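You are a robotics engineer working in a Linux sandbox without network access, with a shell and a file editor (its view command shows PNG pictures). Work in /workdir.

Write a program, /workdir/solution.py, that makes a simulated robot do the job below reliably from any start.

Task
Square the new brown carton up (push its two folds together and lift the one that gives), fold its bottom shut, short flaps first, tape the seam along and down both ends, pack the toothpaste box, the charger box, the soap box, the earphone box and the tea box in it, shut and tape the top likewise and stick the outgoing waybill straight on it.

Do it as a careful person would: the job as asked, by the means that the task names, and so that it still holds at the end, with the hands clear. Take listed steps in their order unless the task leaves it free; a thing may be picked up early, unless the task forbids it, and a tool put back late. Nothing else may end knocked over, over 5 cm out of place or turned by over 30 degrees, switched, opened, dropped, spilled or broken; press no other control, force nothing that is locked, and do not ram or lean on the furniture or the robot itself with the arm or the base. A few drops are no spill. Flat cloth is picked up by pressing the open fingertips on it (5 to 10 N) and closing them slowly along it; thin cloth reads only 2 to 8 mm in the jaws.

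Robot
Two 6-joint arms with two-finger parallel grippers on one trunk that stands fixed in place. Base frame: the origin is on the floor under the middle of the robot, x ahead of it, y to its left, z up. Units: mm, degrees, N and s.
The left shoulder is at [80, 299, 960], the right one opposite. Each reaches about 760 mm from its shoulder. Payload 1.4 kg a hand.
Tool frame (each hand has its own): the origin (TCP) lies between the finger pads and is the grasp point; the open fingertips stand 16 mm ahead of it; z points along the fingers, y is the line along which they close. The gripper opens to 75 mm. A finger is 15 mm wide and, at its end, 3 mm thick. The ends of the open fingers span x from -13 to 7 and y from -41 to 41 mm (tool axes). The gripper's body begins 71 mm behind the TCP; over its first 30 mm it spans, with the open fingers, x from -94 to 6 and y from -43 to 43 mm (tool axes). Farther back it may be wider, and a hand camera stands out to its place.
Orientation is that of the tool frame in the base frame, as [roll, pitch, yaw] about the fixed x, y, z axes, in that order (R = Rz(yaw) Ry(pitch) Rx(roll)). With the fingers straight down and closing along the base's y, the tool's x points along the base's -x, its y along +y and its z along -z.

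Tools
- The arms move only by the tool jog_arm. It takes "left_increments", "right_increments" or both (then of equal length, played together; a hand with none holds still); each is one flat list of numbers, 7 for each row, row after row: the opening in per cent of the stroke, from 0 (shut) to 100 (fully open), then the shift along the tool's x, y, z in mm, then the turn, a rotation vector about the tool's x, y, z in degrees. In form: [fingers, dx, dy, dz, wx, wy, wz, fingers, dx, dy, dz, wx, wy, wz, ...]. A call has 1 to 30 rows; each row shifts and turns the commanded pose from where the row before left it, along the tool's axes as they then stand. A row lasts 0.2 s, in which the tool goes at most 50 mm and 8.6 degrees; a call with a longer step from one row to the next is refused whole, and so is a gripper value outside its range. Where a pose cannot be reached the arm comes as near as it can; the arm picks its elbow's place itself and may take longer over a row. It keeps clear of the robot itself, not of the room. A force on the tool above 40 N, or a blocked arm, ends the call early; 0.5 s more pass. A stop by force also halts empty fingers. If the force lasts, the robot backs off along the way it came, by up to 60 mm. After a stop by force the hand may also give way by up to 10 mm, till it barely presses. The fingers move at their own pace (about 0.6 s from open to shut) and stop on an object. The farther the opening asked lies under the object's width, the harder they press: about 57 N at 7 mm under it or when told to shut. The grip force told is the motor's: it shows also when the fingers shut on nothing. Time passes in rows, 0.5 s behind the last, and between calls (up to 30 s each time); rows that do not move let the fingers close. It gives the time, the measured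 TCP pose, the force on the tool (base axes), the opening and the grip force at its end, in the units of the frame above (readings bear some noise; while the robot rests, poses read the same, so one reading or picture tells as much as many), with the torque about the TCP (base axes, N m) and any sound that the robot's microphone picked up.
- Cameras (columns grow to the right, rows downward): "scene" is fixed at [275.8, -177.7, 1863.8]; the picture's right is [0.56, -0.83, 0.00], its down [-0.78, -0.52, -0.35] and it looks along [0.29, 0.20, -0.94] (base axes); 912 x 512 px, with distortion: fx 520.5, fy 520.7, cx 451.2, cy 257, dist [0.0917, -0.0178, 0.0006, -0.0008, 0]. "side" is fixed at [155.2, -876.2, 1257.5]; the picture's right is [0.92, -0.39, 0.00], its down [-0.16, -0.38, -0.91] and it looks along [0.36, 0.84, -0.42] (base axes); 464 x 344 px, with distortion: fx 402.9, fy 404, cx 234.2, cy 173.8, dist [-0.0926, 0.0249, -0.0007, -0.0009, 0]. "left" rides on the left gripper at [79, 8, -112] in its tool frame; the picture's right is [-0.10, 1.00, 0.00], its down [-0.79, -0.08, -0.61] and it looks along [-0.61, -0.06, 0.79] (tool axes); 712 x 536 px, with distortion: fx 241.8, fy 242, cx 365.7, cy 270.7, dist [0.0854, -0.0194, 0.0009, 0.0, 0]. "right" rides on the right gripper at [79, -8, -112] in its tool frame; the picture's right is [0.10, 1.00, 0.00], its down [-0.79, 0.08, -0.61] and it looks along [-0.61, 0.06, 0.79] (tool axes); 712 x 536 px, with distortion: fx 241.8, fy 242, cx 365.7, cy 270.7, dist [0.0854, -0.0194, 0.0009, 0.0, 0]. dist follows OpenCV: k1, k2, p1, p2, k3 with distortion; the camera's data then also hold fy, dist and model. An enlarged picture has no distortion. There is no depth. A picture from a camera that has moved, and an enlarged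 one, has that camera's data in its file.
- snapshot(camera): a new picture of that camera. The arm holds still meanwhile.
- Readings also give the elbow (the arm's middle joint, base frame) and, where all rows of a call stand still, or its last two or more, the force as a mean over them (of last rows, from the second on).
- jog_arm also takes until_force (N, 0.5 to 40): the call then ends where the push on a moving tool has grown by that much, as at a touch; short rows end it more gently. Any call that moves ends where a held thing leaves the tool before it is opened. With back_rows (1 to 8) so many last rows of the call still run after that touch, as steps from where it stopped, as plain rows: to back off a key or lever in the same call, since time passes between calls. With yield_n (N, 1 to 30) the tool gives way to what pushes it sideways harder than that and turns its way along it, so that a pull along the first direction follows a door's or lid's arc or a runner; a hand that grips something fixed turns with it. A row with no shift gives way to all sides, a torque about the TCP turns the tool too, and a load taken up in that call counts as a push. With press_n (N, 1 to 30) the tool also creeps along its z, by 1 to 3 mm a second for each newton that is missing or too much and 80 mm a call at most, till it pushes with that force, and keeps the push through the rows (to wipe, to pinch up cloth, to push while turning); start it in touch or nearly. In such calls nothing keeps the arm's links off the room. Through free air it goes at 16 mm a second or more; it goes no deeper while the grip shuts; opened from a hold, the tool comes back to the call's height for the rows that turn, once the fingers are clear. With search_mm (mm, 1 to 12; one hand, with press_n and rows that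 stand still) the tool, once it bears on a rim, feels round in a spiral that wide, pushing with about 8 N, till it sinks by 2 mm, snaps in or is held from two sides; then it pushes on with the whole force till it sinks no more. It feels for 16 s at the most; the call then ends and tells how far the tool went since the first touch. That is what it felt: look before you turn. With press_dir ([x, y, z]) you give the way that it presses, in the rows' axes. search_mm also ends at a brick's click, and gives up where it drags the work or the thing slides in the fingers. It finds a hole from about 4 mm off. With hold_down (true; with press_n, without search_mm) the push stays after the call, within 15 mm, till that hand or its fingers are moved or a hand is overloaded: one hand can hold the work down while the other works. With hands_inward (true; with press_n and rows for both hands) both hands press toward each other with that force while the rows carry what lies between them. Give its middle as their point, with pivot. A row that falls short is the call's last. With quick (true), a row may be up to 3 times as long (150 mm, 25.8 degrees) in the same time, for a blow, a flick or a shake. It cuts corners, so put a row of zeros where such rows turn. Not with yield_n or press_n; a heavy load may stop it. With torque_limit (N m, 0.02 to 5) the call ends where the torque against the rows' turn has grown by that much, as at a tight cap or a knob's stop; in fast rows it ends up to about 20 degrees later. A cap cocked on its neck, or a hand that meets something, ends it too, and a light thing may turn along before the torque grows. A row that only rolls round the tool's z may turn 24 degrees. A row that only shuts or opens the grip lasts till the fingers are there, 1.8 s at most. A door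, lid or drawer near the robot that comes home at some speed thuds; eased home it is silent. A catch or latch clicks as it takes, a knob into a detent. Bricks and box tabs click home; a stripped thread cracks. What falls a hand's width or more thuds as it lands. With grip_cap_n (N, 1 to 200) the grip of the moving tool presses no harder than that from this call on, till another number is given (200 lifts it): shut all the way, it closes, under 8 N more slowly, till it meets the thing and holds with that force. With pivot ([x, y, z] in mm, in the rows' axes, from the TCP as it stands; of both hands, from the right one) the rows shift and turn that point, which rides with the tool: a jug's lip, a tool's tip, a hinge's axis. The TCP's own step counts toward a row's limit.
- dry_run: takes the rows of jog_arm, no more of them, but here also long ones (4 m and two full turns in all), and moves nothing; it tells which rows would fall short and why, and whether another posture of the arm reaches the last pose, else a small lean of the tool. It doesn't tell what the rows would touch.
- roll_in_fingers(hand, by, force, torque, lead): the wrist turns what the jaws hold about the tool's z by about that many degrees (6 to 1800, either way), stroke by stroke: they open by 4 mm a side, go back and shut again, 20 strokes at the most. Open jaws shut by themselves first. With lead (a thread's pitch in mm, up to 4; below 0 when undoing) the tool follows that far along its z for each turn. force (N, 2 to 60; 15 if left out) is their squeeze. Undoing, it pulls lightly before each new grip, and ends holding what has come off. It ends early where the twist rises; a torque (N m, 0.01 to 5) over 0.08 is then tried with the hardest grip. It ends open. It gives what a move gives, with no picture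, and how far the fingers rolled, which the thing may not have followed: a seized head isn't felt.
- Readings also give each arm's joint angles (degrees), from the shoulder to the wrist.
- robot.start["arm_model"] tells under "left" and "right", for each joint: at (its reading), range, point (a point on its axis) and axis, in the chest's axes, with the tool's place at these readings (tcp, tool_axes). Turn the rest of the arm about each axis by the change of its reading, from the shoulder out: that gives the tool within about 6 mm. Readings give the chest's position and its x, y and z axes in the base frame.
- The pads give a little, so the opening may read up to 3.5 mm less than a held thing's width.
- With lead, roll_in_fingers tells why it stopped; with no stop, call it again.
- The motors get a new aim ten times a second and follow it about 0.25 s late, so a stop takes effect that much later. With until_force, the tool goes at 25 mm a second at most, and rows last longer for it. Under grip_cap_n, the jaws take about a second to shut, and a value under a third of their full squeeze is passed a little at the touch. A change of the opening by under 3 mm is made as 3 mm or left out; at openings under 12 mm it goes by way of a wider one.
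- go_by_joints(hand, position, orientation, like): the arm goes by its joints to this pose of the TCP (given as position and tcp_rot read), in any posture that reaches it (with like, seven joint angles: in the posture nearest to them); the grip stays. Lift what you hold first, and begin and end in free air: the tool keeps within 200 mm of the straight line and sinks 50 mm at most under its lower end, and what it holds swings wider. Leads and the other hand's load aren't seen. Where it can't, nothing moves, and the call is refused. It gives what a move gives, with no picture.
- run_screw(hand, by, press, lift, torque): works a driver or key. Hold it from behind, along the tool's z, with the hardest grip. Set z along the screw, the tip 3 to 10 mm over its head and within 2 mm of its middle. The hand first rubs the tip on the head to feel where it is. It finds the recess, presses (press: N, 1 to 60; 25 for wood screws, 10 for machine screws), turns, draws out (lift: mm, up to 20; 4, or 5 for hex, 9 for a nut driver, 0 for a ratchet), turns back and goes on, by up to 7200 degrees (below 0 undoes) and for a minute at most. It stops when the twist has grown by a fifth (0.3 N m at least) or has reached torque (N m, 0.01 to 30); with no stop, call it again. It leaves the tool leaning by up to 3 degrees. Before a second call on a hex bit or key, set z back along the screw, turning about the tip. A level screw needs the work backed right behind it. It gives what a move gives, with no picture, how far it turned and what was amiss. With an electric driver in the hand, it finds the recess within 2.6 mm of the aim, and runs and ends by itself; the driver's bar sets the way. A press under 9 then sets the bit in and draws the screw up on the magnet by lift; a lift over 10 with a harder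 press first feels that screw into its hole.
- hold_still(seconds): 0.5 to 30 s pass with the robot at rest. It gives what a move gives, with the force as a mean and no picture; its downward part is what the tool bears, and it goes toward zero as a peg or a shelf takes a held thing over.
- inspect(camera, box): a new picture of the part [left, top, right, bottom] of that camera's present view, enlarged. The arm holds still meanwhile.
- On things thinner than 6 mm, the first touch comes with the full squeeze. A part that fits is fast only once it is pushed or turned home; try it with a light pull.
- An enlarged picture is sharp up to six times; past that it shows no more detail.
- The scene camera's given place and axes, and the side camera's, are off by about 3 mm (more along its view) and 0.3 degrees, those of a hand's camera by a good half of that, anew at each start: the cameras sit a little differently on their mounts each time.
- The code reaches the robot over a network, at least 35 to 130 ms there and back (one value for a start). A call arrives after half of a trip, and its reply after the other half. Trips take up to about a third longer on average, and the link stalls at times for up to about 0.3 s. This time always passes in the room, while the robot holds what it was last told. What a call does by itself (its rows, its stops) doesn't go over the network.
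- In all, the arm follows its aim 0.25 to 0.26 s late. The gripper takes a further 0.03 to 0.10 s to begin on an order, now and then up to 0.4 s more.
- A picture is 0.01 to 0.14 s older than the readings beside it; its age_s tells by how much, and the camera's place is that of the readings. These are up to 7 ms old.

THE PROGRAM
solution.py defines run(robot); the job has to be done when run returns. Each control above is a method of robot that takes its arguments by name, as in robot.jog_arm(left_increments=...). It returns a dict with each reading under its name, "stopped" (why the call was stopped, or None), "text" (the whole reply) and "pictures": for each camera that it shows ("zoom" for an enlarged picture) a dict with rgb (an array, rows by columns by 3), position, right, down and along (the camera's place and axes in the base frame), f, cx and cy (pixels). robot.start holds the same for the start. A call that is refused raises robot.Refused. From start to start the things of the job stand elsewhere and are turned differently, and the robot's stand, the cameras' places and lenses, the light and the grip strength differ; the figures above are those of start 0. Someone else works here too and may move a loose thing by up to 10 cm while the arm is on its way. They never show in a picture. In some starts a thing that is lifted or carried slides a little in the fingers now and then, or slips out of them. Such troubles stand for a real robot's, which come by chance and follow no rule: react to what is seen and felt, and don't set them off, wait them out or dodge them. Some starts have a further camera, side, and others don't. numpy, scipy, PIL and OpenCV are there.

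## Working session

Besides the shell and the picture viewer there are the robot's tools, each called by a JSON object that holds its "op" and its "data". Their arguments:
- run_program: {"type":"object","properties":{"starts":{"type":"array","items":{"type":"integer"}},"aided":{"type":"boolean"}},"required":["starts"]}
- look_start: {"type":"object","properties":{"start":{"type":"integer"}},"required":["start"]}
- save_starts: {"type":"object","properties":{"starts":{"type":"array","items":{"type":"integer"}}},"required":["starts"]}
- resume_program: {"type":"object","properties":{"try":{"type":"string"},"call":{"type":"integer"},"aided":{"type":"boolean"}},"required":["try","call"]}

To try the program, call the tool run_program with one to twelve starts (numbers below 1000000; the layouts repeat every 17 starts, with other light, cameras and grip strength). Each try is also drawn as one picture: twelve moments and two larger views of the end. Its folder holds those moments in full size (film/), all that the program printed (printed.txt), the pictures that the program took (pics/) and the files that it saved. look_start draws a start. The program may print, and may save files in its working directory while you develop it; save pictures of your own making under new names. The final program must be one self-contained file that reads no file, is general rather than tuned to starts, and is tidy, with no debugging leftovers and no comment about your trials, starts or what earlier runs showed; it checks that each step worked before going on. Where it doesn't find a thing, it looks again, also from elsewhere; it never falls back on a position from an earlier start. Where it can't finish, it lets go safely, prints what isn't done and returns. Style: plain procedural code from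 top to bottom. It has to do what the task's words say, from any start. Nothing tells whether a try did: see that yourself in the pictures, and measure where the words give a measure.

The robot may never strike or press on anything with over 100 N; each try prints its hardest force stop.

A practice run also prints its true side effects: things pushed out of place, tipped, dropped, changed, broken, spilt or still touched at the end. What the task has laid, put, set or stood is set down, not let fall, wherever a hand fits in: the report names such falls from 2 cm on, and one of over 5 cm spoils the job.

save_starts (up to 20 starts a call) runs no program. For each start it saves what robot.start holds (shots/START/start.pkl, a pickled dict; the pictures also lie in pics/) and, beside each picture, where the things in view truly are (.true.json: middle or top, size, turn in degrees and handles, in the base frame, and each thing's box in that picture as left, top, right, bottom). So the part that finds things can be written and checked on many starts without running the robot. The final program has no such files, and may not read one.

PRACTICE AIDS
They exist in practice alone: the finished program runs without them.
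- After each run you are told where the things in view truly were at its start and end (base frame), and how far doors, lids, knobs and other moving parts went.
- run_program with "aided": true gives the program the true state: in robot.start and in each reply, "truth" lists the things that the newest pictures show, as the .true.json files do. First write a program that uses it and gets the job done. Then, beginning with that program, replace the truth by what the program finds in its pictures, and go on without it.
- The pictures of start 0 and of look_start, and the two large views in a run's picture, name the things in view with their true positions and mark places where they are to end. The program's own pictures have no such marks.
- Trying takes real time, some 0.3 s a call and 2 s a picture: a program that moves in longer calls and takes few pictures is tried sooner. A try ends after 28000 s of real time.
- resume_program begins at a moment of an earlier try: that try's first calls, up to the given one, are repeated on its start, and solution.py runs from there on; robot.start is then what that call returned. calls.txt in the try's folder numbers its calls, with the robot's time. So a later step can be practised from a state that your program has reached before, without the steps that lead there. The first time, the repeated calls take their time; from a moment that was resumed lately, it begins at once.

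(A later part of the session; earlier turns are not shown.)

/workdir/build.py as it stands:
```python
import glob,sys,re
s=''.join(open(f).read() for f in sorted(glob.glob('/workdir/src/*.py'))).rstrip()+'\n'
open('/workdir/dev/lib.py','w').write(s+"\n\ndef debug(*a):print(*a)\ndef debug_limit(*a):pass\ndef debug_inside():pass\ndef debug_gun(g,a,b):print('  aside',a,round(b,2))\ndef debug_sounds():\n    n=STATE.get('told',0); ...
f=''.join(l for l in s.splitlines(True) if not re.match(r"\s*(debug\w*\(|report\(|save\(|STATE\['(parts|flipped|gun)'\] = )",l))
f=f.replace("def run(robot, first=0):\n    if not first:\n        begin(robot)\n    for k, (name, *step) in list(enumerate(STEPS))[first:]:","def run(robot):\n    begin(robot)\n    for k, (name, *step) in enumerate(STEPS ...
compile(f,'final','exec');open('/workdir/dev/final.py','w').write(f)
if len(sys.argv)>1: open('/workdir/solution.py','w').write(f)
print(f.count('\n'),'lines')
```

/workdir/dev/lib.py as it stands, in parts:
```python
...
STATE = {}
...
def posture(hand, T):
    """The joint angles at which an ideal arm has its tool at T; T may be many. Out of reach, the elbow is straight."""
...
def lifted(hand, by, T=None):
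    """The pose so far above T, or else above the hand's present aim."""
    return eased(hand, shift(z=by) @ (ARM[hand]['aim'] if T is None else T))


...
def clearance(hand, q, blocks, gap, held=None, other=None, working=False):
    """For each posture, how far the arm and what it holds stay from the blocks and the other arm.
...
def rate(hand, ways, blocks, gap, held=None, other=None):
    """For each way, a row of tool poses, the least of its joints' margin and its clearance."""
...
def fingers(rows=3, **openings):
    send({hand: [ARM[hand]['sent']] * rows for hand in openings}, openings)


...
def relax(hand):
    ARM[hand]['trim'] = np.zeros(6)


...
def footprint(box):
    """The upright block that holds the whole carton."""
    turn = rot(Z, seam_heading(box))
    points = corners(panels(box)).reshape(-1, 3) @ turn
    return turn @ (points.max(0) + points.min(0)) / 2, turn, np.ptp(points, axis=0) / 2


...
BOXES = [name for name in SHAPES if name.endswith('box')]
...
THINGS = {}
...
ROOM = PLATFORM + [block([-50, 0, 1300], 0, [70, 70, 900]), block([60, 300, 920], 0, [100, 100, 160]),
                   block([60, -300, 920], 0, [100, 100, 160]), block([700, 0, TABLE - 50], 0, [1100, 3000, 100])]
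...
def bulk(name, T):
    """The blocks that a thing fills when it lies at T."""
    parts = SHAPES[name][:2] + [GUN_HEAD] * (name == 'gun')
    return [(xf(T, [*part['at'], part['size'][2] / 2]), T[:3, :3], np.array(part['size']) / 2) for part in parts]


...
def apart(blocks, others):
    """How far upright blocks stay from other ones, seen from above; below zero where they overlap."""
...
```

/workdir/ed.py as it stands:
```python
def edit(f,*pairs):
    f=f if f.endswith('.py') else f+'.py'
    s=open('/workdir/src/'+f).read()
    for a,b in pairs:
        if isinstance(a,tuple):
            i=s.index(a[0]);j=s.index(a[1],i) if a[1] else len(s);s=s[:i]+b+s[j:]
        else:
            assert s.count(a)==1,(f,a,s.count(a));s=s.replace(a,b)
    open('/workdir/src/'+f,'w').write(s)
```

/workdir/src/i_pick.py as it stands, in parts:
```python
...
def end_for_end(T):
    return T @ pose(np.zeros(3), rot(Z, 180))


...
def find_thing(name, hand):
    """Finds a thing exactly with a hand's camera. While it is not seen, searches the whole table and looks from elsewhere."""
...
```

```bash
cd /workdir && cat src/l_label.py; grep -n -B7 -A3 "CUT" runs/139_start112/trace.txt | cut -c1-200;  grep -n -B6 -A3 "CUT" runs/139_start91/trace.txt | cut -c1-220; sed -n '/^STEP 21/,$p' runs/139_start112/log.txt | cut -c1-170;  sed -n '/^STEP 22/,$p' runs/139_start91/log.txt | cut -c1-170
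```

```text
# ---------------------------------------------------------------- the waybill
# Its frame lies in its middle: x points from the end that overhangs the feeder to the other one.

LABEL = np.array([47.0, 30, 0])
PINCH = np.array([-33.0, 0, 0])
FREE_LENGTH = 80.0
LAYING_DIP = 35


def label_site():
    return np.array([max(410, STATE['front'] + 125), 40, 47])


def label_place():
    """On the far long flap, beside the seam, as the card shows."""
    return STATE['carton']['pose'] @ shift(0, -38, LID)


def label_grip(skew, flip):
    return placed(PINCH - min(skew / 2.3, 20) * Y, rot(Z, skew) @ axes(X, flip * Z), TIP)


def raised(T, dip, up, ahead=0, roll=0):
    """The label with its pinched end raised and shifted from T, and its free end dipping."""
    return T @ placed(PINCH + [ahead, 0, up], rot(X, roll) @ rot(Y, dip), PINCH)


def see_label(view, T, leeway):
    """Shifts and turns the label's pose until it fits the white patch that is seen there; None if none does."""
    def sheet(values):
        return pose(T[:3, 3] + values[:3], rot(Z, values[3]) @ T[:3, :3])

    def filled(pixels):
        return cv2.fillConvexPoly(np.zeros(light.shape, 'u1'), cv2.convexHull(pixels.astype('i4')), 1) > 0

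    def cover(S):
        return filled(project(view, xf(S, CUBE * LABEL)))

    red, blue, light = tint(view)
    scale = view['lens'][0, 0] / np.linalg.norm(view_pose(view)[:3, 3] - T[:3, 3])
    paper = cover(T) & (np.hypot(red - 0.13, blue - 0.12) < 0.17) & (light > -0.3)
    if paper.sum() < 400 * scale ** 2:
        return None
    paper &= blue + light >= np.percentile((blue + light)[paper], 50)
    white = (np.hypot(red - np.median(red[paper]), blue - np.median(blue[paper])) < 0.09) & (light > -0.3)
    size = int(4 * scale) + 1
    for patch in patches(grow(grow(grow(white, size), -2 * size), size), 700 * scale ** 2):
        if np.mean(patch[cover(T)]) < 0.15:
            continue
        hull = filled(np.argwhere(patch)[:, ::-1])
        border = np.argwhere(patch & ~grow(hull, -2))[:, ::-1]
        seen = [(view, sight_lines(view, np.random.default_rng(0).permutation(border)[:200]))]
        values, gaps = fit(lambda p: ray_gaps(seen, [(sheet(p)[:3, 3], sheet(p)[:3, :3], LABEL)]), np.zeros(4), leeway, (15, 5, 1.5))
        shared = np.sum(hull & cover(sheet(values))) / np.sum(hull | cover(sheet(values)))
        debug('  label', values.round(1), round(np.mean(np.abs(gaps) < 2), 2), round(shared, 2))
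        if np.mean(np.abs(gaps) < 2) > 0.6 and shared > 0.65:
            return sheet(values)
    return None


def take_label():
    """Pinches the overhanging end and peels the label off the feeder. Gives the grip, in the label's frame, and where to aim it."""
    options = [(skew, flip, dip, roll) for skew in range(-15, 61, 15) for flip in (1, -1) for dip in range(30, 66, 5) for roll in range(-40, 21, 10)]
    laying = rate('right', [[raised(label_place(), LAYING_DIP, up) @ label_grip(*o[:2]) for up in (8, 70)] for o in options], surroundings(), 10)
    cost = np.array([abs(skew) / 6 + abs(dip - 40) / 5 + abs(roll) / 4 for skew, _, dip, roll in options])

    def stations(T, skew, flip, dip, roll):
        """The hand before the pinch, in it, and as it peels."""
        back = [pose(-far * T[:3, :3] @ rot(Z, skew) @ X) for far in (35, 30, 0, 0, 0)]
        up = min(5, 14 * cos(roll) * cos(dip) / sin(dip) - 10)
        return [B @ raised(T, dip, *at, roll) @ label_grip(skew, flip) for B, at in zip(back, ((35, 0), (up, 0), (up, 0), (25, -2), (55, 5)))]

    for _ in range(4):
        find_thing('feeder', 'right')
        T = THINGS['feeder'] @ shift(-36, 0, 75)
        taking = rate('right', [stations(T, *option) for option in options], surroundings('feeder'), 34)
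        option = choose('pinch the label', options, 10 * np.minimum(taking, 3) + np.minimum(np.minimum(taking, laying), 12) + 36 - cost)
        grip = label_grip(*option[:2])
        travel('right', stations(T, *option)[0], surroundings(), 45)
        settle('right')
        T = see_label(look('right', T[:3, 3], 90), T, [15, 15, 10, 5])
        if T is None:
            continue
        way = stations(T, *option)
        for station in way[1:3]:
            follow(8, right=station)
            settle('right')
        fingers(5, right=0)
        relax('right')
        follow(6, right=way[3:] + [lifted('right', 50, way[-1])])
        ARM['right']['held'] = np.array([(*xf(inv(grip), [x, y, 0]), 16) for x in (-15, 10, 35) for y in (-15, 15)])
        aim = hang_label(grip)
        if aim is not None:
            return grip, aim
        ARM['right']['held'] = None
    fail('the waybill does not come off the feeder')


def hang_label(grip):
    """Brings the label over its place and turns it straight. Gives that place as the arm has to aim at it, or None if no label is seen."""
    aim = label_place()
    hanging = raised(aim, LAYING_DIP + 8, 75, 18)
    travel('right', raised(aim, LAYING_DIP, 75, 18) @ grip, surroundings())
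    if carton_moved():
        return hang_label(grip)
    for attempt in range(5):
        settle('right')
        T = see_label(look('scene', hanging[:3, 3], 130), hanging, [15, 15, 5, 8])
        if T is None:
            return aim if attempt else None
        if np.linalg.norm((T - hanging)[:2, 3]) < 4 and abs(wrap(heading(T[:3, 0]) - heading(hanging[:3, 0]))) < 1:
            break
        aim = blend(aim, hanging @ inv(T) @ aim, 0.8)
        follow(6, 2, right=raised(aim, LAYING_DIP, 75, 18) @ grip)
    return aim


def label_presser(ends, right_pose):
    """Gives the left hand's station for a point over the label, in the rotation that suits this stretch of it."""
    P = label_place()
    turns = [lean(heading(-P[:3, 0]) + aside, tilt, spin) for aside in range(0, 121, 10) for tilt in range(10, 46, 5) for spin in (-90, 90)]
    scores = rate('left', [[placed(xf(P, [x, y, up]), turn, TIP) for x in ends for y in (-24, 24) for up in (0, 30)] for turn in turns],
                  surroundings('carton'), 0, None, as_obstacle('right', posture('right', right_pose), 10))
    turn = choose('press on the label', turns, overall(scores) + 20 * np.abs([P[:3, 1] @ turn[:, 0] for turn in turns]))
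    return lambda x, y, up, force=np.zeros(3): (placed(xf(P, [x, y, up]), turn, TIP), force)


def lay_label():
    """Lays the label down from its free end, pins it with the left hand and draws the right fingers out."""
    if STATE['retries'] and label_on_carton() is not None:
        return
    grip, aim = take_label()
    low, along = raised(aim, LAYING_DIP, 8) @ grip, label_place()[:3, 0]
    left = label_presser((45, 4), low)
    ARM['right']['held'] = None
    for up in (50, 36, 22, 10):
        follow(5, right=raised(aim, LAYING_DIP, up, FREE_LENGTH - 1 - np.sqrt(FREE_LENGTH ** 2 - up ** 2)) @ grip)
        settle('right', within=2.5 if up > 20 else 8)
    travel('left', left(38, 0, 30)[0], surroundings(), 0)
    settle('left')
    for x in (38, 22, 6):
        follow(8, left=[ARM['left']['aim'], lifted('left', 8), left(x, 0, 8), left(x, 0, 0), left(x, 0, 0, -10 * Z)])
    relax('right')
    follow(4, openings={'right': 16}, right=[shift(z=4) @ low] * 4 + [pose(8 * Z - 35 * along) @ low, pose(30 * Z - 60 * along) @ low])
    follow(12, left=[ARM['left']['aim'], lifted('left', 50)])
    withdraw()
    find_label()


def label_on_carton():
    return see_label(look('scene', label_place()[:3, 3], 130), label_place(), [15, 15, 1, 8])


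def find_label():
    for _ in range(3):
        T = label_on_carton()
        if T is not None:
            return T
    return fail('the waybill is not seen on the carton')


def rub_label():
    """Wipes the label on in short strokes, so that a fingertip which sticks cannot drag the carton. The right hand holds that."""
    P = label_place()
    along = P[:3, 0]
    aside = xf(inv(P), find_label()[:3, 3])
    holds_at = [placed(xf(P, [-92, 0, 0]), lean(heading(along) + towards, tilt), TIP) for towards in range(-45, 46, 15) for tilt in (40, 50, 60)]
    holding = choose('hold the carton', holds_at, overall(rate('right', [[T, shift(z=30) @ T] for T in holds_at], surroundings('carton'), 0))
                     + 10 * (np.array(holds_at)[:, :3, 2] @ along))
    left = label_presser((45, -48), holding)
    bring({'left': left(43, 0, 30)[0], 'right': shift(z=30) @ holding}, 0)
    follow(8, right=[holding, (holding, -12 * Z)])

    def press(x, y):
        x, y = aside[:2] + [x, y]
        return [ARM['left']['aim'], lifted('left', 10), left(x, y, 10), left(x, y, 0), left(x, y, 0, -6 * Z)]

    for x in (-8, -24, -40):
        follow(10, left=press(x, 0))
        report('dab')
    for y in (0, -12, 12, -23, 23):
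        for x in (-43, -1):
            follow(10, left=press(x, y) + [left(aside[0] + x + 44, aside[1] + y, 0, 4 * along - 6 * Z)])
            report('stroke')
    follow(12, left=[ARM['left']['aim'], lifted('left', 50)], right=[holding, lifted('right', 50, holding)])
    withdraw()
    if abs(wrap(heading(find_label()[:3, 0]) - seam_heading(STATE['carton']))) > 5:
        fail('the waybill does not lie straight on the carton')
817-1637.0 travel<look_from<find_thing r at [ 457 -414  906] off [ 1 -1  1] give 4 F [-5  1 -2] gap 51.8
818-1645.7 travel<take_label<lay_label r at [ 380 -452  861] off [2 0 1] give 3 F [ 4 -3 -3] gap 33.8
819-1646.5 settle<take_label<lay_label r at [ 377 -451  858] off [-1  0 -2] give 5 F [ 2 -2 -1] gap 33.8
820-1647.3 settle<take_label<lay_label r at [ 377 -450  860] off [-1  1  0] give 4 F [ 2 -1 -2] gap 33.8
821-1649.9 follow<take_label<lay_label r at [ 377 -451  834] off [ 0 -1  0] give 6 F [1 0 3] gap 33.8
822-1651.3 follow<take_label<lay_label r at [ 410 -453  837] off [ 3 -2  4] give 3 F [-4  2  1] gap 33.8
823-1652.1 settle<take_label<lay_label r at [ 407 -451  832] off [ 0  0 -1] give 7 F [0 0 2] gap 33.8
824:1653.1 fingers<take_label<lay_label r at [ 408 -449  843] off [0 0 0] give 0 F [-1  1  3] gap 0.0 CUT
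825-1653.9 follow<recover<attempt l at [201 295 995] off [ 0 -3  0] give 6 F [ 0  2 -1] gap 0.0 | r at [ 408 -449  843] off [0 0 0] give 0 F [-2  2  4] gap 0.0
826-1655.2 follow<back_off<recover r at [ 377 -446  855] off [ -3   3 -10] give 9 F [ 3 -1 -2] gap 0.0
827-1656.5 follow<back_off<recover r at [ 376 -448  878] off [ -4   1 -11] give 17 F [ 2  2 -4] gap 0.0
834-1728.1 travel<bring<rub_label l at [471  45 887] off [ 3  0 -1] give 4 F [0 0 0] gap 0.0
835-1731.6 travel<bring<rub_label r at [378 -58 886] off [-1 -2 -2] give 6 F [0 1 3] gap 0.0
836-1732.4 settle<bring<rub_label l at [466  46 888] off [-2  0  0] give 6 F [-3  1  0] gap 0.0 | r at [378 -56 887] off [-1  0 -1] give 7 F [-1 -2  2] gap 0.0
837-1733.2 settle<bring<rub_label l at [465  46 885] off [-3  1 -3] give 5 F [ 2 -1  0] gap 0.0 | r at [380 -56 889] off [1 0 1] give 4 F [-3 -2  2] gap 0.0
838-1734.0 settle<bring<rub_label l at [468  46 888] off [0 0 0] give 10 F [ 6 -2  0] gap 0.0 | r at [380 -55 889] off [1 1 1] give 3 F [-2 -2  2] gap 0.0
839-1734.8 settle<bring<rub_label r at [378 -55 888] off [0 1 0] give 7 F [2 1 1] gap 0.0
840:1738.1 follow<rub_label<attempt r at [384 -49 868] off [0 0 0] give 0 F [-1  0  0] gap 0.0 CUT
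841-1738.9 follow<recover<attempt l at [464  47 884] off [-4  1 -3] give 5 F [2 0 1] gap 0.0 | r at [381 -51 864] off [-3 -1 -4] give 4 F [ 0 -1  0] gap 0.0
842-1740.3 follow<back_off<recover l at [464  64 904] off [ -5   1 -14] give 23 F [-3  1 -3] gap 0.0
843-1741.5 follow<back_off<recover l at [462  66 926] off [ -6   3 -16] give 20 F [ 3 -2 -1] gap 0.0
STEP 21 lay the waybill on
  near feeder 0.66 [-0.  0.] 0
pinch the label 78 (0, 1, 40, 0)
  label [-5.4  1.6  3.3  0.4] 0.91 0.91
cut short: 10 stopped in row 2 (right hand): the force on the tool passed its limit at 40 N (the readings are from after the stop); the commanded pose is now the measured
again: stopped in row 2 (right hand): the force on the tool passed its limit at 40 N (the readings are from after the stop); the commanded pose is now the measured one
  found [417.  30.] 51.5 89.7 [90. 90. 90. 90. 90. 90. 90. 90.] 1.0
rest th 89.9 [419  36 802] az 52 xz -0 Z [  1   0 100] fl [90 90 90 90] [ 2 -3 -2] [3 1 0] give 3 6
  near feeder 0.37 [2. 0.] 0
pinch the label 78 (0, 1, 40, 0)
  label [-14.3 -29.5   2.9   5.2] 0.91 0.91
  outline 160 1.0
  label [2.9 5.9 0.3 1.7] 1.0 0.96
  label [-0.8  1.7  0.5  0.5] 1.0 0.95
press on the label 39 92
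  found [417.  30.] 51.7 89.5 [90. 90. 90. 90. 90. 90. 90. 90.] 1.0
rest th 89.9 [420  35 802] az 52 xz -0 Z [  0   0 100] fl [90 90 90 90] [ 1 -5  0] [-2  2  0] give 9 6
  label [-2.4 -0.7 -0.2  0.9] 1.0 0.98
saved s22 at 1732.5
STEP 22 rub the waybill down
  label [-2.5 -0.6 -0.2  0.9] 1.0 0.98
hold the carton 35 11
press on the label 42 72
dab th 89.9 [420  35 802] az 52 xz 0 Z [  0   0 100] fl [90 90 90 90] [-1  1 -1] [-2  4  3] give 40 103
dab th 89.9 [420  35 802] az 52 xz 0 Z [  0   0 100] fl [90 90 90 90] [ 0  0 -1] [-2  4  3] give 42 103
dab th 89.9 [420  35 802] az 52 xz 0 Z [  0   0 100] fl [90 90 90 90] [ 1  0 -1] [-2  4  3] give 42 102
stroke th 89.9 [420  35 802] az 52 xz 0 Z [  0   0 100] fl [90 90 90 90] [-1  0 -2] [-2  4  2] give 47 102
stroke th 89.9 [421  36 802] az 52 xz -0 Z [  0   0 100] fl [90 90 90 90] [-1  1 -2] [-2  4  2] give 46 102
stroke th 89.9 [421  36 802] az 52 xz 0 Z [  0   0 100] fl [90 90 90 90] [-1  2 -1] [-2  4  2] give 48 102
stroke th 89.9 [421  36 802] az 52 xz 0 Z [  0   0 100] fl [90 90 90 90] [-2 -1 -2] [-2  4  2] give 49 102
stroke th 89.9 [421  36 802] az 52 xz -0 Z [  0   0 100] fl [90 90 90 90] [-4 -2 -2] [-3  4  2] give 48 102
stroke th 89.9 [421  36 802] az 52 xz 0 Z [  0   0 100] fl [90 90 90 90] [-2 -1 -2] [-3  4  2] give 46 102
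stroke th 89.9 [421  37 802] az 52 xz 0 Z [  0   0 100] fl [90 90 90 90] [ 0 -2 -2] [-3  4  2] give 51 102
stroke th 89.9 [422  37 802] az 52 xz 0 Z [  0   0 100] fl [90 90 90 90] [ 0 -1 -2] [-3  4  2] give 50 102
stroke th 89.9 [422  37 802] az 52 xz 0 Z [  0   0 100] fl [90 90 90 90] [-5 -4 -2] [-3  4  2] give 48 102
stroke th 89.9 [422  37 802] az 52 xz 0 Z [  0   0 100] fl [90 90 90 90] [-1 -2 -2] [-3  4  2] give 46 102
  found [419.  32.] 51.9 89.5 [90. 90. 90. 90. 90. 90. 90. 90.] 1.0
rest th 89.9 [422  37 802] az 52 xz -1 Z [  0   0 100] fl [90 90 90 90] [ 3 -2  2] [ 4  3 -2] give 10 10
  label [-2.6 -0.6 -0.2  1. ] 1.0 0.98
saved s23 at 1811.2
Done.
STEP 22 rub the waybill down
  label [-2.9  0.9 -0.2  0.6] 1.0 0.99
hold the carton 35 11
press on the label 42 72
cut short: 13 stopped in row 11 (right hand): the arm was blocked (hand on something outside); the commanded pose is now the measured one
again: stopped in row 11 (right hand): the arm was blocked (hand on something outside); the commanded pose is now the measured one
  found [411.  38.] 48.4 91.0 [90. 90. 90. 90. 90. 90. 90. 90.] 1.0
rest th 90.9 [416  38 802] az 49 xz -1 Z [  0   0 100] fl [90 90 90 90] [-4  0  2] [-2  1  4] give 4 3
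  label [-2.6  1.1 -0.2  0.5] 1.0 0.98
hold the carton 35 11
press on the label 42 76
dab th 90.9 [416  38 802] az 49 xz -0 Z [  0   1 100] fl [90 90 90 90] [-2  3 -1] [0 0 0] give 21 92
dab th 90.9 [416  38 802] az 49 xz -0 Z [  0   1 100] fl [90 90 90 90] [-3  4 -1] [0 0 0] give 21 92
dab th 90.9 [416  38 802] az 49 xz -0 Z [  0   1 100] fl [90 90 90 90] [-1  3 -1] [0 0 0] give 23 92
stroke th 90.9 [416  38 802] az 49 xz -0 Z [  0   1 100] fl [90 90 90 90] [ 0  8 -2] [1 0 0] give 26 92
stroke th 90.9 [416  38 802] az 49 xz -0 Z [  0   1 100] fl [90 90 90 90] [-3  6 -3] [1 0 0] give 30 92
stroke th 90.9 [416  38 802] az 49 xz -0 Z [  0   1 100] fl [90 90 90 90] [-1  7 -2] [1 0 0] give 29 92
stroke th 90.9 [417  38 802] az 49 xz -0 Z [  0   1 100] fl [90 90 90 90] [-4  5 -2] [1 0 0] give 32 92
stroke th 90.9 [417  39 802] az 49 xz -0 Z [  0   1 100] fl [90 90 90 90] [-2  6 -2] [1 0 0] give 28 92
stroke th 90.9 [417  39 802] az 49 xz -0 Z [  0   1 100] fl [90 90 90 90] [-3  7 -2] [1 0 0] give 28 92
stroke th 90.9 [417  39 802] az 49 xz -0 Z [  0   1 100] fl [90 90 90 90] [-2  6 -1] [1 0 0] give 30 92
stroke th 90.9 [418  39 802] az 49 xz -0 Z [  0   1 100] fl [90 90 90 90] [-4  7 -2] [1 0 0] give 31 93
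stroke th 90.9 [418  40 802] az 49 xz -0 Z [  0   1 100] fl [90 90 90 90] [-4  7 -2] [1 0 0] give 28 93
stroke th 90.9 [418  40 802] az 49 xz -0 Z [  0   1 100] fl [90 90 90 90] [-4  8 -3] [1 0 0] give 28 93
  found [413.  40.] 48.7 91.0 [90. 90. 90. 90. 90. 90. 90. 90.] 1.0
rest th 90.9 [418  40 802] az 49 xz -1 Z [  0   0 100] fl [90 90 90 90] [-3 -2  1] [-4 -1  3] give 5 2
  label [-2.8  0.7 -0.1  0.6] 1.0 0.99
saved s23 at 1829.5
Done.
```

```bash
cd /workdir && python - <<'EOF'
from ed import edit
edit('c_room',
('''def surroundings(*but):
    """Everything that an arm has to keep clear of, but for the things named."""
    blocks = ROOM + STATE['walls'] + [part for name, T in THINGS.items() if name not in but for part in bulk(name, T)]
''','''def on_table(*but):
    return [part for name, T in THINGS.items() if name not in but for part in bulk(name, T)]


def surroundings(*but):
    """Everything that an arm has to keep clear of, but for the things named."""
    blocks = ROOM + STATE['walls'] + on_table(*but)
'''),
("    return apart(blocks, [part for name, T in THINGS.items() for part in bulk(name, T)])","    return apart(blocks, on_table())"))
edit('k_pack',
(("    return np.array([rate('left', [[end @ grip","\n\ndef best_of"),
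'''    poses = np.concatenate([T @ grips, end_for_end(T) @ grips])
    scores = rate('left', np.stack([poses, lifted('left', 60, poses)], 1), surroundings(name), 75)
    return np.minimum(scores, 9 + 1.5 * clearance('left', posture('left', poses), on_table(name), 75)).reshape(2, -1)
'''),
("    others = [part for other, at in THINGS.items() if other != name for part in bulk(other, at)] + [footprint(STATE['carton'])]","    others = on_table(name) + [footprint(STATE['carton'])]"))
edit('i_pick',
('''        before = THINGS[name]
        find_thing(name, hand)
''','''        before = THINGS[name]
        if attempt == 2:
            for other in [other for other in BOXES if other in THINGS and other != name]:
                if apart(bulk(other, THINGS[other]), bulk(name, before)) < 110:
                    find_thing(other, hand)
        find_thing(name, hand)
'''))
edit('l_label',
('''        fingers(5, right=0)
        relax('right')
''','''        with suppress(RuntimeError):    # the stiff end may jolt the hand
            fingers(5, right=0)
        fingers(1, right=0)
        relax('right')
'''),
("(holding, -12 * Z)","(holding, -10 * Z)"))
EOF
python build.py; cat t24.py | head -40; grep -n "def find_thing" -A3 src/i_pick.py; sed -n 1,12p runs/139_start96/log.txt | cut -c1-200
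```

```text
2481 lines
import sys; sys.path.insert(0,'/workdir/dev')
from fake import *
import traceback
for L in map(int,sys.argv[1:]):
    r=fake(L);out=[]
    lib.width=None
    def sq():
        slide_flat_carton()
        push_folds_together(21,38)
        F=left_fold();STATE['carton']=set_down({**STATE['carton'],'corner':45},xf(F,[0,-60-(LENGTH+WIDTH*cos(45))/2,0]),STATE['carton']['pose'][:3,:3])
        bend_past_square();STATE['carton']['corner']=88
    for k,(name,f,*a) in enumerate(STEPS):
        if k==0: continue
        if k==3: f=sq
        t=time.process_time();LOG.clear()
        try: f(*a)
        except RuntimeError as e: out.append(f'{k}:FAIL {e} {LOG}');break
        except Exception: out.append(traceback.format_exc()[-600:]);break
        low=[l for l in LOG if int(l.split(':')[1])<3 and not l.startswith('enter')]
        if any(l.startswith("drag") for l in LOG):out.append(str(LOG))
        if low or (k==2 and LOG):out.append(f'{k}:{low}'+('*' if k==2 else ''))

    print(L,round(r.t),*out,flush=True)
26:def find_thing(name, hand):
27-    """Finds a thing exactly with a hand's camera. While it is not seen, searches the whole table and looks from elsewhere."""
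28-    for choice in range(4):
29-        middle = corners(bulk(name, THINGS[name])).mean((0, 1))
STEP 0 find the things
survey 0.58 0.75 0.69 0.64 0.64 0.52 0.39
  near charger box 0.31 [-57. -67.] 0
  near charger box 0.31 [-99. 119.] 72
  near charger box 0.28 [-96. -56.] -12
  near charger box 0.3 [-78.  75.] -84
again: the charger box is not to be seen
  found [383.  -1.] 74.4 4.2 [0. 0. 0. 0. 0. 0. 0. 0.] 0.95
rest th 2.0 [389  -5 756] az 75 xz 0 Z [-96  26   0] fl [0 0 0 0] [0 0 1] [-2  1  1] give 5 3
survey 0.58 0.74 0.69 0.63 0.63 0.5 0.39
  near charger box 0.3 [-112.   74.] 78
  near charger box 0.34 [-58. -80.] 0
```

```bash
cd /workdir && sed -n 12,22p runs/139_start96/log.txt | cut -c1-200; sed -n '94,363p' src/e_find.py
```

```text
  near charger box 0.34 [-58. -80.] 0
  near charger box 0.3 [-93. 135.] 78
  near charger box 0.32 [124.  -1.] 84
saved s1 at 336.7
STEP 1 lay the tape gun ready
take the gun 12 40
turn the gun 23 9611
  near gun 0.69 [ 3. -3.] 1
take the gun 12 40
  near gun 0.6 [-3.  2.] 0
  alike 0.75 431.0

def beside_arms(view):
    """The pixels that no arm covers."""
    clear = np.ones(view['rgb'].shape[:2], 'u1')
    for middles, radii in view['arms']:
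        sizes = (radii + 10) * view['lens'][0, 0] / np.linalg.norm(middles - view_pose(view)[:3, 3], axis=1)
        for pixel, size in zip(project(view, middles).astype(int).tolist(), sizes):
            cv2.circle(clear, pixel, int(size), 0, -1)
    return clear


def unhidden(view, points):
    """How much a view counts at each point: nothing where an arm is in the way, little where it looks askew."""
    T = view_pose(view)
    rays = unit(points - T[:3, 3])
    weight = sample(view, beside_arms(view), points) * rays[..., 2] ** 4
    if view['camera'] in HANDS:
        x, y, z = np.moveaxis(rays @ (T @ inv(view['place']))[:3, :3], -1, 0)
        between = (np.abs(y) < (view['gap'] / 2 - 6) / 160 * np.hypot(x, z)) & (x > -1.3 * z)
        weight *= (x > -0.55 * z) | (np.abs(y) > (view['gap'] / 2 + 24) / 72 * np.abs(x)) | between
    else:
        weight *= points[..., 0] > 190
    return weight


def likeness(views, points, colour):
    """How much the views agree that this colour is seen at each point."""
    total, weights = 0, 0.05
    for view in views:
        weight = unhidden(view, points)
        seen = cv2.GaussianBlur(sample(view, tint(view).transpose(1, 2, 0), points), (0, 0), 1.2)
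        spread = np.array([0.07, 0.06, 0.45]) + 0.3 * np.abs(colour)
        total, weights = total + weight * np.exp(-(((seen - colour) / spread) ** 2).sum(2) / 2), weights + weight
    return total / weights


def covers(part, points, margin=0):
    x, y = np.moveaxis(np.abs(points[..., :2] - part['at']), -1, 0)
    length, width = np.array(part['size'][:2]) / 2 + margin
    return np.hypot(x, y) < length if part.get('round') else (x < length) & (y < width)


def vacant(points, name, room):
    """The points that stay this far from the walls and from all things but the one named."""
    blocks = STATE['walls'] + [part for other, T in THINGS.items() if other != name for part in bulk(other, T)]
    return np.all([(np.abs((points - middle) @ turn) > half + [room, room, 20]).any(2) for middle, turn, half in blocks], 0)


def colour_matches(name, views, middle, reach, yaws):
    """The free places, each with its likeliest headings, where a thing's colours are seen best with bare table round them, and how well."""
    parts = SHAPES[name]
    span = 4 * (max(abs(part['at'][0]) + part['size'][0] // 2 for part in parts) // 4 + 7)
    xs, ys = (np.arange(m - r - span, m + r + span, 4.0) for m, r in zip(middle, reach))
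    maps = [likeness(views, grid(shift(z=TABLE + part['size'][2]), xs, ys), part['colour']) for part in parts]
    maps.append(likeness(views, grid(shift(z=TABLE + 15), xs, ys), np.zeros(3)))
    points = grid(shift(z=TABLE + 30), xs, ys)
    shown = 1 - 0.05 / (0.05 + sum(unhidden(view, points) for view in views))
    free = (np.abs(points[..., :2] - middle) <= reach).all(2)
    free &= vacant(points, name, 12) & (np.linalg.norm(points - JOINTS[HANDS[name not in BOXES]][0][0], axis=2) < 740)
    scores = []
    for yaw in yaws:
        local = grid(pose(np.zeros(3), rot(Z, -yaw)), *[np.arange(-span, span + 1, 4)] * 2)
        masks = [covers(part, local, -4) & ~np.any([covers(top, local) for top in parts[k + 1:]] + [local[..., 2] > 0], 0)
                 for k, part in enumerate(parts)]
        masks.append(np.any([covers(part, local, 24) for part in parts], 0) & ~np.any([covers(part, local, 8) for part in parts], 0))
        means = [cv2.filter2D(image, -1, mask / mask.sum()) / (cv2.filter2D(shown, -1, mask / mask.sum()) + 0.1) ** 0.75
                 for image, mask in zip(maps, masks)]
        scores.append(free * np.prod(np.maximum(means, 0), 0) ** (1 / len(means)))
    scores, found = np.array(scores).reshape(len(yaws), -1), []
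    points = points.reshape(-1, 3) - 30 * Z
    for _ in range(3):
        near = np.linalg.norm(points - points[np.argmax(scores.max(0))], axis=1) < 50
        there = scores * near
        found += [(there[k].max(), pose(points[np.argmax(there[k])], rot(Z, yaws[k]))) for k in np.argsort(-there.max(1))[:6]]
        scores -= there
    return found


def rim(part):
    """Points along the edge of a part's top, and the directions that lead outward there."""
    length, width, height = part['size']
    if part.get('round'):
        outward = np.array([rot(Z, angle) @ X for angle in range(0, 360, 10)])
        points = outward * length / 2
    else:
        sides = [(s * X, Y, length, width) for s in (-1, 1)] + [(s * Y, X, width, length) for s in (-1, 1)]
        outward = np.repeat([side[0] for side in sides], 12, 0)
        points = np.array([out * far / 2 + t * along * wide for out, along, far, wide in sides for t in np.linspace(-0.44, 0.44, 12)])
    return points + [*part['at'], height], outward


NUDGES = [np.array([pose([step * x, step * y, 0], rot(Z, turn * w)) for x in range(-reach, reach + 1) for y in range(-reach, reach + 1) for w in range(-3, 4)])
          for step, turn, reach in ((2.5, 2.5, 6), (1.2, 1.2, 3), (0.5, 0.5, 3))]


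def sharpen(parts, T, views):
    """Shifts and turns a pose until the edges of the parts' tops lie on edges in the pictures. Tells also how well they do."""
    points, outward = map(np.concatenate, zip(*map(rim, parts)))
    weights = np.array([unhidden(view, xf(T, points)[None])[0] for view in views])
    weights *= weights.mean(1, keepdims=True) ** 2
    weights /= weights.sum(0) + 0.1 * weights.max() + 1e-9
    shown = weights.sum(0).reshape(-1, 12).mean(1)
    for nudges, across in zip(NUDGES, (2.4, 1.6, 1.2)):
        tries = T @ nudges
        sides = [(points + s * across * outward) @ tries[:, :3, :3].transpose(0, 2, 1) + tries[:, None, :3, 3] for s in (-1, 1)]
        edges = np.zeros(sides[0].shape[:2])
        for view, weight in zip(views, weights):
            if weight.mean() > 0.05:
                inside, outside = (sample(view, tint(view).transpose(1, 2, 0), side) for side in sides)
                edges += np.tanh(np.linalg.norm((inside - outside) * [6, 6, 2.5], axis=2)) * weight
        scores = np.sqrt(edges.reshape(len(tries), -1, 12).mean(2) * shown).mean(1) ** 2 / (shown.mean() + 0.05) ** 1.6
        T = tries[np.argmax(scores)]
    return scores.max(), T


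def search(name, views, middle, reach, yaws):
    """The pose at which a thing's colours and edges are seen best, and how well."""
    matches = colour_matches(name, views, middle, reach, yaws)
    found = [(colour, *sharpen(SHAPES[name], T, views)) for colour, T in matches if colour >= 0.6 * matches[0][0]]
    colour, edges, T = max(found, key=lambda match: match[0] * match[1] ** 2)
    STATE['parts'] = colour, edges
    return np.sqrt(colour * edges), T


def printed(part, points):
    """How much ink lies on a box's top at these points: its name in two rows, and a stripe along one edge."""
    _, upper, lower = part['ink']
    x, y = 2 * np.abs(points[..., 0]), points[..., 1] / part['size'][1]
    return 0.7 * ((x < upper) & (np.abs(y - 0.16) < 0.16) | (x < lower) & (np.abs(y + 0.19) < 0.07)) + (y < -0.39)


def match_print(name, view, T, reach, turns, step):
    """How well a box's print is seen at best within reach of T, and at which pose."""
    part = SHAPES[name][0]
    span = int(np.hypot(*part['size'][:2]) / 2 / step) + 1
    shifts, inner, outer = (step * np.arange(-n, n + 1) for n in (int(reach / step), span, int(reach / step) + span))
    points = grid(T @ shift(z=part['size'][2]), outer, outer)
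    red, blue, light = sample(view, tint(view).transpose(1, 2, 0), points).transpose(2, 0, 1)
    strokes = cv2.morphologyEx(part['ink'][0] * (light + (red + blue) / 3), cv2.MORPH_TOPHAT, disc(int(7 / step)))
    shown = (unhidden(view, points) > 0.003) & vacant(points, name, -6)
    image = shown * cv2.GaussianBlur(np.sqrt(strokes + 0.03), (0, 0), 1.8 / step)
    hue = shown * np.exp(-((red - part['colour'][0]) ** 2 + (blue - part['colour'][1]) ** 2) / 0.08)
    best = -1, T
    for turn in turns:
        local = grid(pose(np.zeros(3), rot(Z, -turn)), inner, inner)
        mask = covers(part, local, -1).astype('f4')
        ink = mask * cv2.GaussianBlur(printed(part, local).astype('f4'), (0, 0), 1.8 / step)
        sums = [cv2.matchTemplate(a.astype('f4'), b, cv2.TM_CCORR) / mask.sum() for a, b in (
            (shown, mask), (image, mask), (image ** 2, mask), (shown, ink), (shown, ink ** 2), (image, ink), (hue, mask))]
        seen, seen_square, inked, inked_square, both, hued = np.array(sums[1:]) / (sums[0] + 1e-3)
        scores = (both - seen * inked) / np.sqrt((seen_square - seen ** 2 + 0.0005) * (inked_square - inked ** 2 + 0.002))
        scores *= np.clip(0.5 + 1.5 * hued, 0, 1) * np.sqrt(np.clip(sums[0] / 0.9, 0, 1))
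        i, j = np.unravel_index(np.argmax(scores), scores.shape)
        if scores[i, j] > best[0]:
            best = scores[i, j], T @ pose([shifts[i], shifts[j], 0], rot(Z, turn))
    return best


def search_table(name, views):
    return search(name, views, (STATE['front'] + 270, 0), (300, 620), range(-90, 90, 12) if name in BOXES else range(-120, 121, 12))


def unknown_things(near):
    """What the arms keep clear of while they do not know what stands on the table."""
    return ROOM + [ANYTHING, block([near + 500, 0, TABLE], 0, [500, 3000, 560]),
                   block([500, 650, 1000], 0, [1500, 300, 1000]), block([100, 500, 1021], 0, [300, 110, 50])]


def calibrate(views, spot):
    """Finds the errors of the arms and of the scene camera with which all views agree on the flat carton."""
    def gaps(values):
        STATE['scene error'], ARM['left']['errors'], ARM['right']['errors'] = np.split(values[3:], [6, 18])
        return ray_gaps(seen, panels(flat_carton(*values[:3])))

    start = np.r_[spot, np.zeros(30)]
    leeway = np.r_[30, 30, 5, [3] * 3, [0.3] * 3, ([1.0] * 6 + [2.5] * 3 + [2, 2, 3]) * 2]
    seen = [carton_outline(view, flat_carton(*spot), 45) for view in views]
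    values, left = fit(gaps, start, leeway, (25, 8, 3, 1.5))
    if np.median(np.abs(left)) > 3:
        fail('the cameras do not agree on where the carton lies')
    for hand in HANDS:
        ARM[hand]['aim'] = tool_pose(hand, ARM[hand]['q'])
    return values[:3]


def find_room(views):
    """Finds the table's front edge, the wall with the door on the left, and the card that stands behind the carton."""
    xs, ys = np.arange(100, 1100, 4), np.arange(-500, 700, 4)
    points = grid(shift(z=TABLE), xs, ys)
    bare = likeness(views, points, np.zeros(3)) > 0.3
    front = xs[np.argmax(bare.sum(1) > 40)]
    left = ys[::-1][np.argmax(bare[(xs > front) & (xs < front + 600)].sum(0)[::-1] > 25)]
    STATE.update(front=front, left=left)
    STATE['walls'] = [block([500, left + 150, 1000], 0, [1500, 300, 1000]), block([front - 130, left, 1021], 0, [260, 120, 50])]
    x, y = STATE['carton']['pose'][:2, 3]
    solid = grow(grow(~bare & (points[..., 0] > x + 200) & (np.abs(points[..., 1] - y) < 420), -12), 12)
    foot = np.c_[xs[np.argmax(solid, 0)], ys][solid.any(0)]
    near, slope = np.median(foot[np.abs(foot[:, 1] - y) < 100, 0]), 0
    (near, slope), gaps = fit(lambda p: foot[:, 0] - p[0] - p[1] * (foot[:, 1] - y), [near, slope], [100, 0.3], (20, 6))
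    foot = foot[np.abs(gaps) < 15]
    card = pose(np.r_[(foot[0] + foot[-1]) / 2, TABLE], rot(Z, -np.degrees(np.arctan(slope))) @ rot(Y, 30))
    STATE['walls'].append((xf(card, [50, 0, 170]), card[:3, :3], np.array([50, np.linalg.norm(foot[-1] - foot[0]) / 2 + 10, 170])))


def tour(hand, middle, blocks):
    """Pictures of the flat carton from postures that differ as much as they can."""
    poses, q = viewpoints(hand, middle, (280, 330, 400), blocks)
    chosen = [int(np.argmax(margin(q)))]
    for _ in range(6):
        chosen.append(int(np.argmax(np.linalg.norm((q[:, None] - q[chosen]) * [2, 1.5, 1.5, 1, 1, 0.6], axis=2).min(1))))
    views = []
    for k in sorted(chosen, key=lambda k: q[k, 5]):
        travel(hand, poses[k], blocks)
        views.append(look(hand))
    return views


def look_from(hand, target, distances, blocks, choice=0):
    """A picture of the target from as straight above as the arm easily gets, or from a lesser choice of place."""
    poses, q = viewpoints(hand, target, distances, blocks)
    if len(poses) == 0:
        return []
    steep = -(poses[:, :3, :3] @ SIGHT)[:, 2]
    order = np.argsort(np.abs(q - ARM[hand]['q']).max(1) / 300 - steep - np.minimum(margin(q), 25) / 200)
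    travel(hand, poses[order[7 * choice % len(order)]], blocks)
    return [look(hand)]


def look_round(views, blocks):
    """Adds pictures from the hands of those parts of the table that the arms hid from the scene camera."""
    points = grid(shift(z=TABLE + 35), STATE['front'] + np.arange(-20, 460, 10), np.arange(-540, STATE['left'] - 30, 10))
    tried = np.zeros(points.shape[:2], bool)
    for _ in range(7):
        unseen = (np.max([unhidden(view, points) for view in views], 0) < 0.5) & ~tried
        depth = cv2.distanceTransform(np.pad(unseen, 1).astype('u1'), cv2.DIST_L2, 3)[1:-1, 1:-1]
        if depth.max() < 2.9:
            break
        target = points.reshape(-1, 3)[np.argmax(depth)]
        tried |= np.linalg.norm(points - target, axis=2) < 50
        views += look_from(HANDS[int(target[1] < 0)], target, (340, 290), blocks + [ANYTHING])


def survey():
    """Calibrates arms and cameras on the flat carton, and finds everything on the table."""
    for hand in HANDS:
        travel(hand, PARKED[hand], unknown_things(330), 100)
    for _ in range(3):
        whole = look('scene')
        spot = spot_flat_carton(whole)
        if spot is not None:
            break
    else:
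        fail('the flat carton is not to be seen')
    blocks, middle = unknown_things(spot[0]), np.r_[spot[:2], TABLE]
    close, wide = [look('scene', middle, 240)], [whole]
    for hand in HANDS:
        close += tour(hand, middle, blocks)
        travel(hand, PARKED[hand], blocks)
    STATE['carton'] = flat_carton(*calibrate(close, spot))
    find_room(wide + close)
    look_round(wide, ROOM + STATE['walls'])
    find_room(wide + close)
    scores = {}
    for name in sorted(SHAPES, key=lambda name: name == 'charger box'):
        scores[name], THINGS[name] = search_table(name, wide)
    debug('survey', *[round(score, 2) for score in scores.values()])
    for name in SHAPES:
        if scores[name] < 0.5:
            find_thing(name, HANDS[name not in BOXES])
    for hand in HANDS:
```

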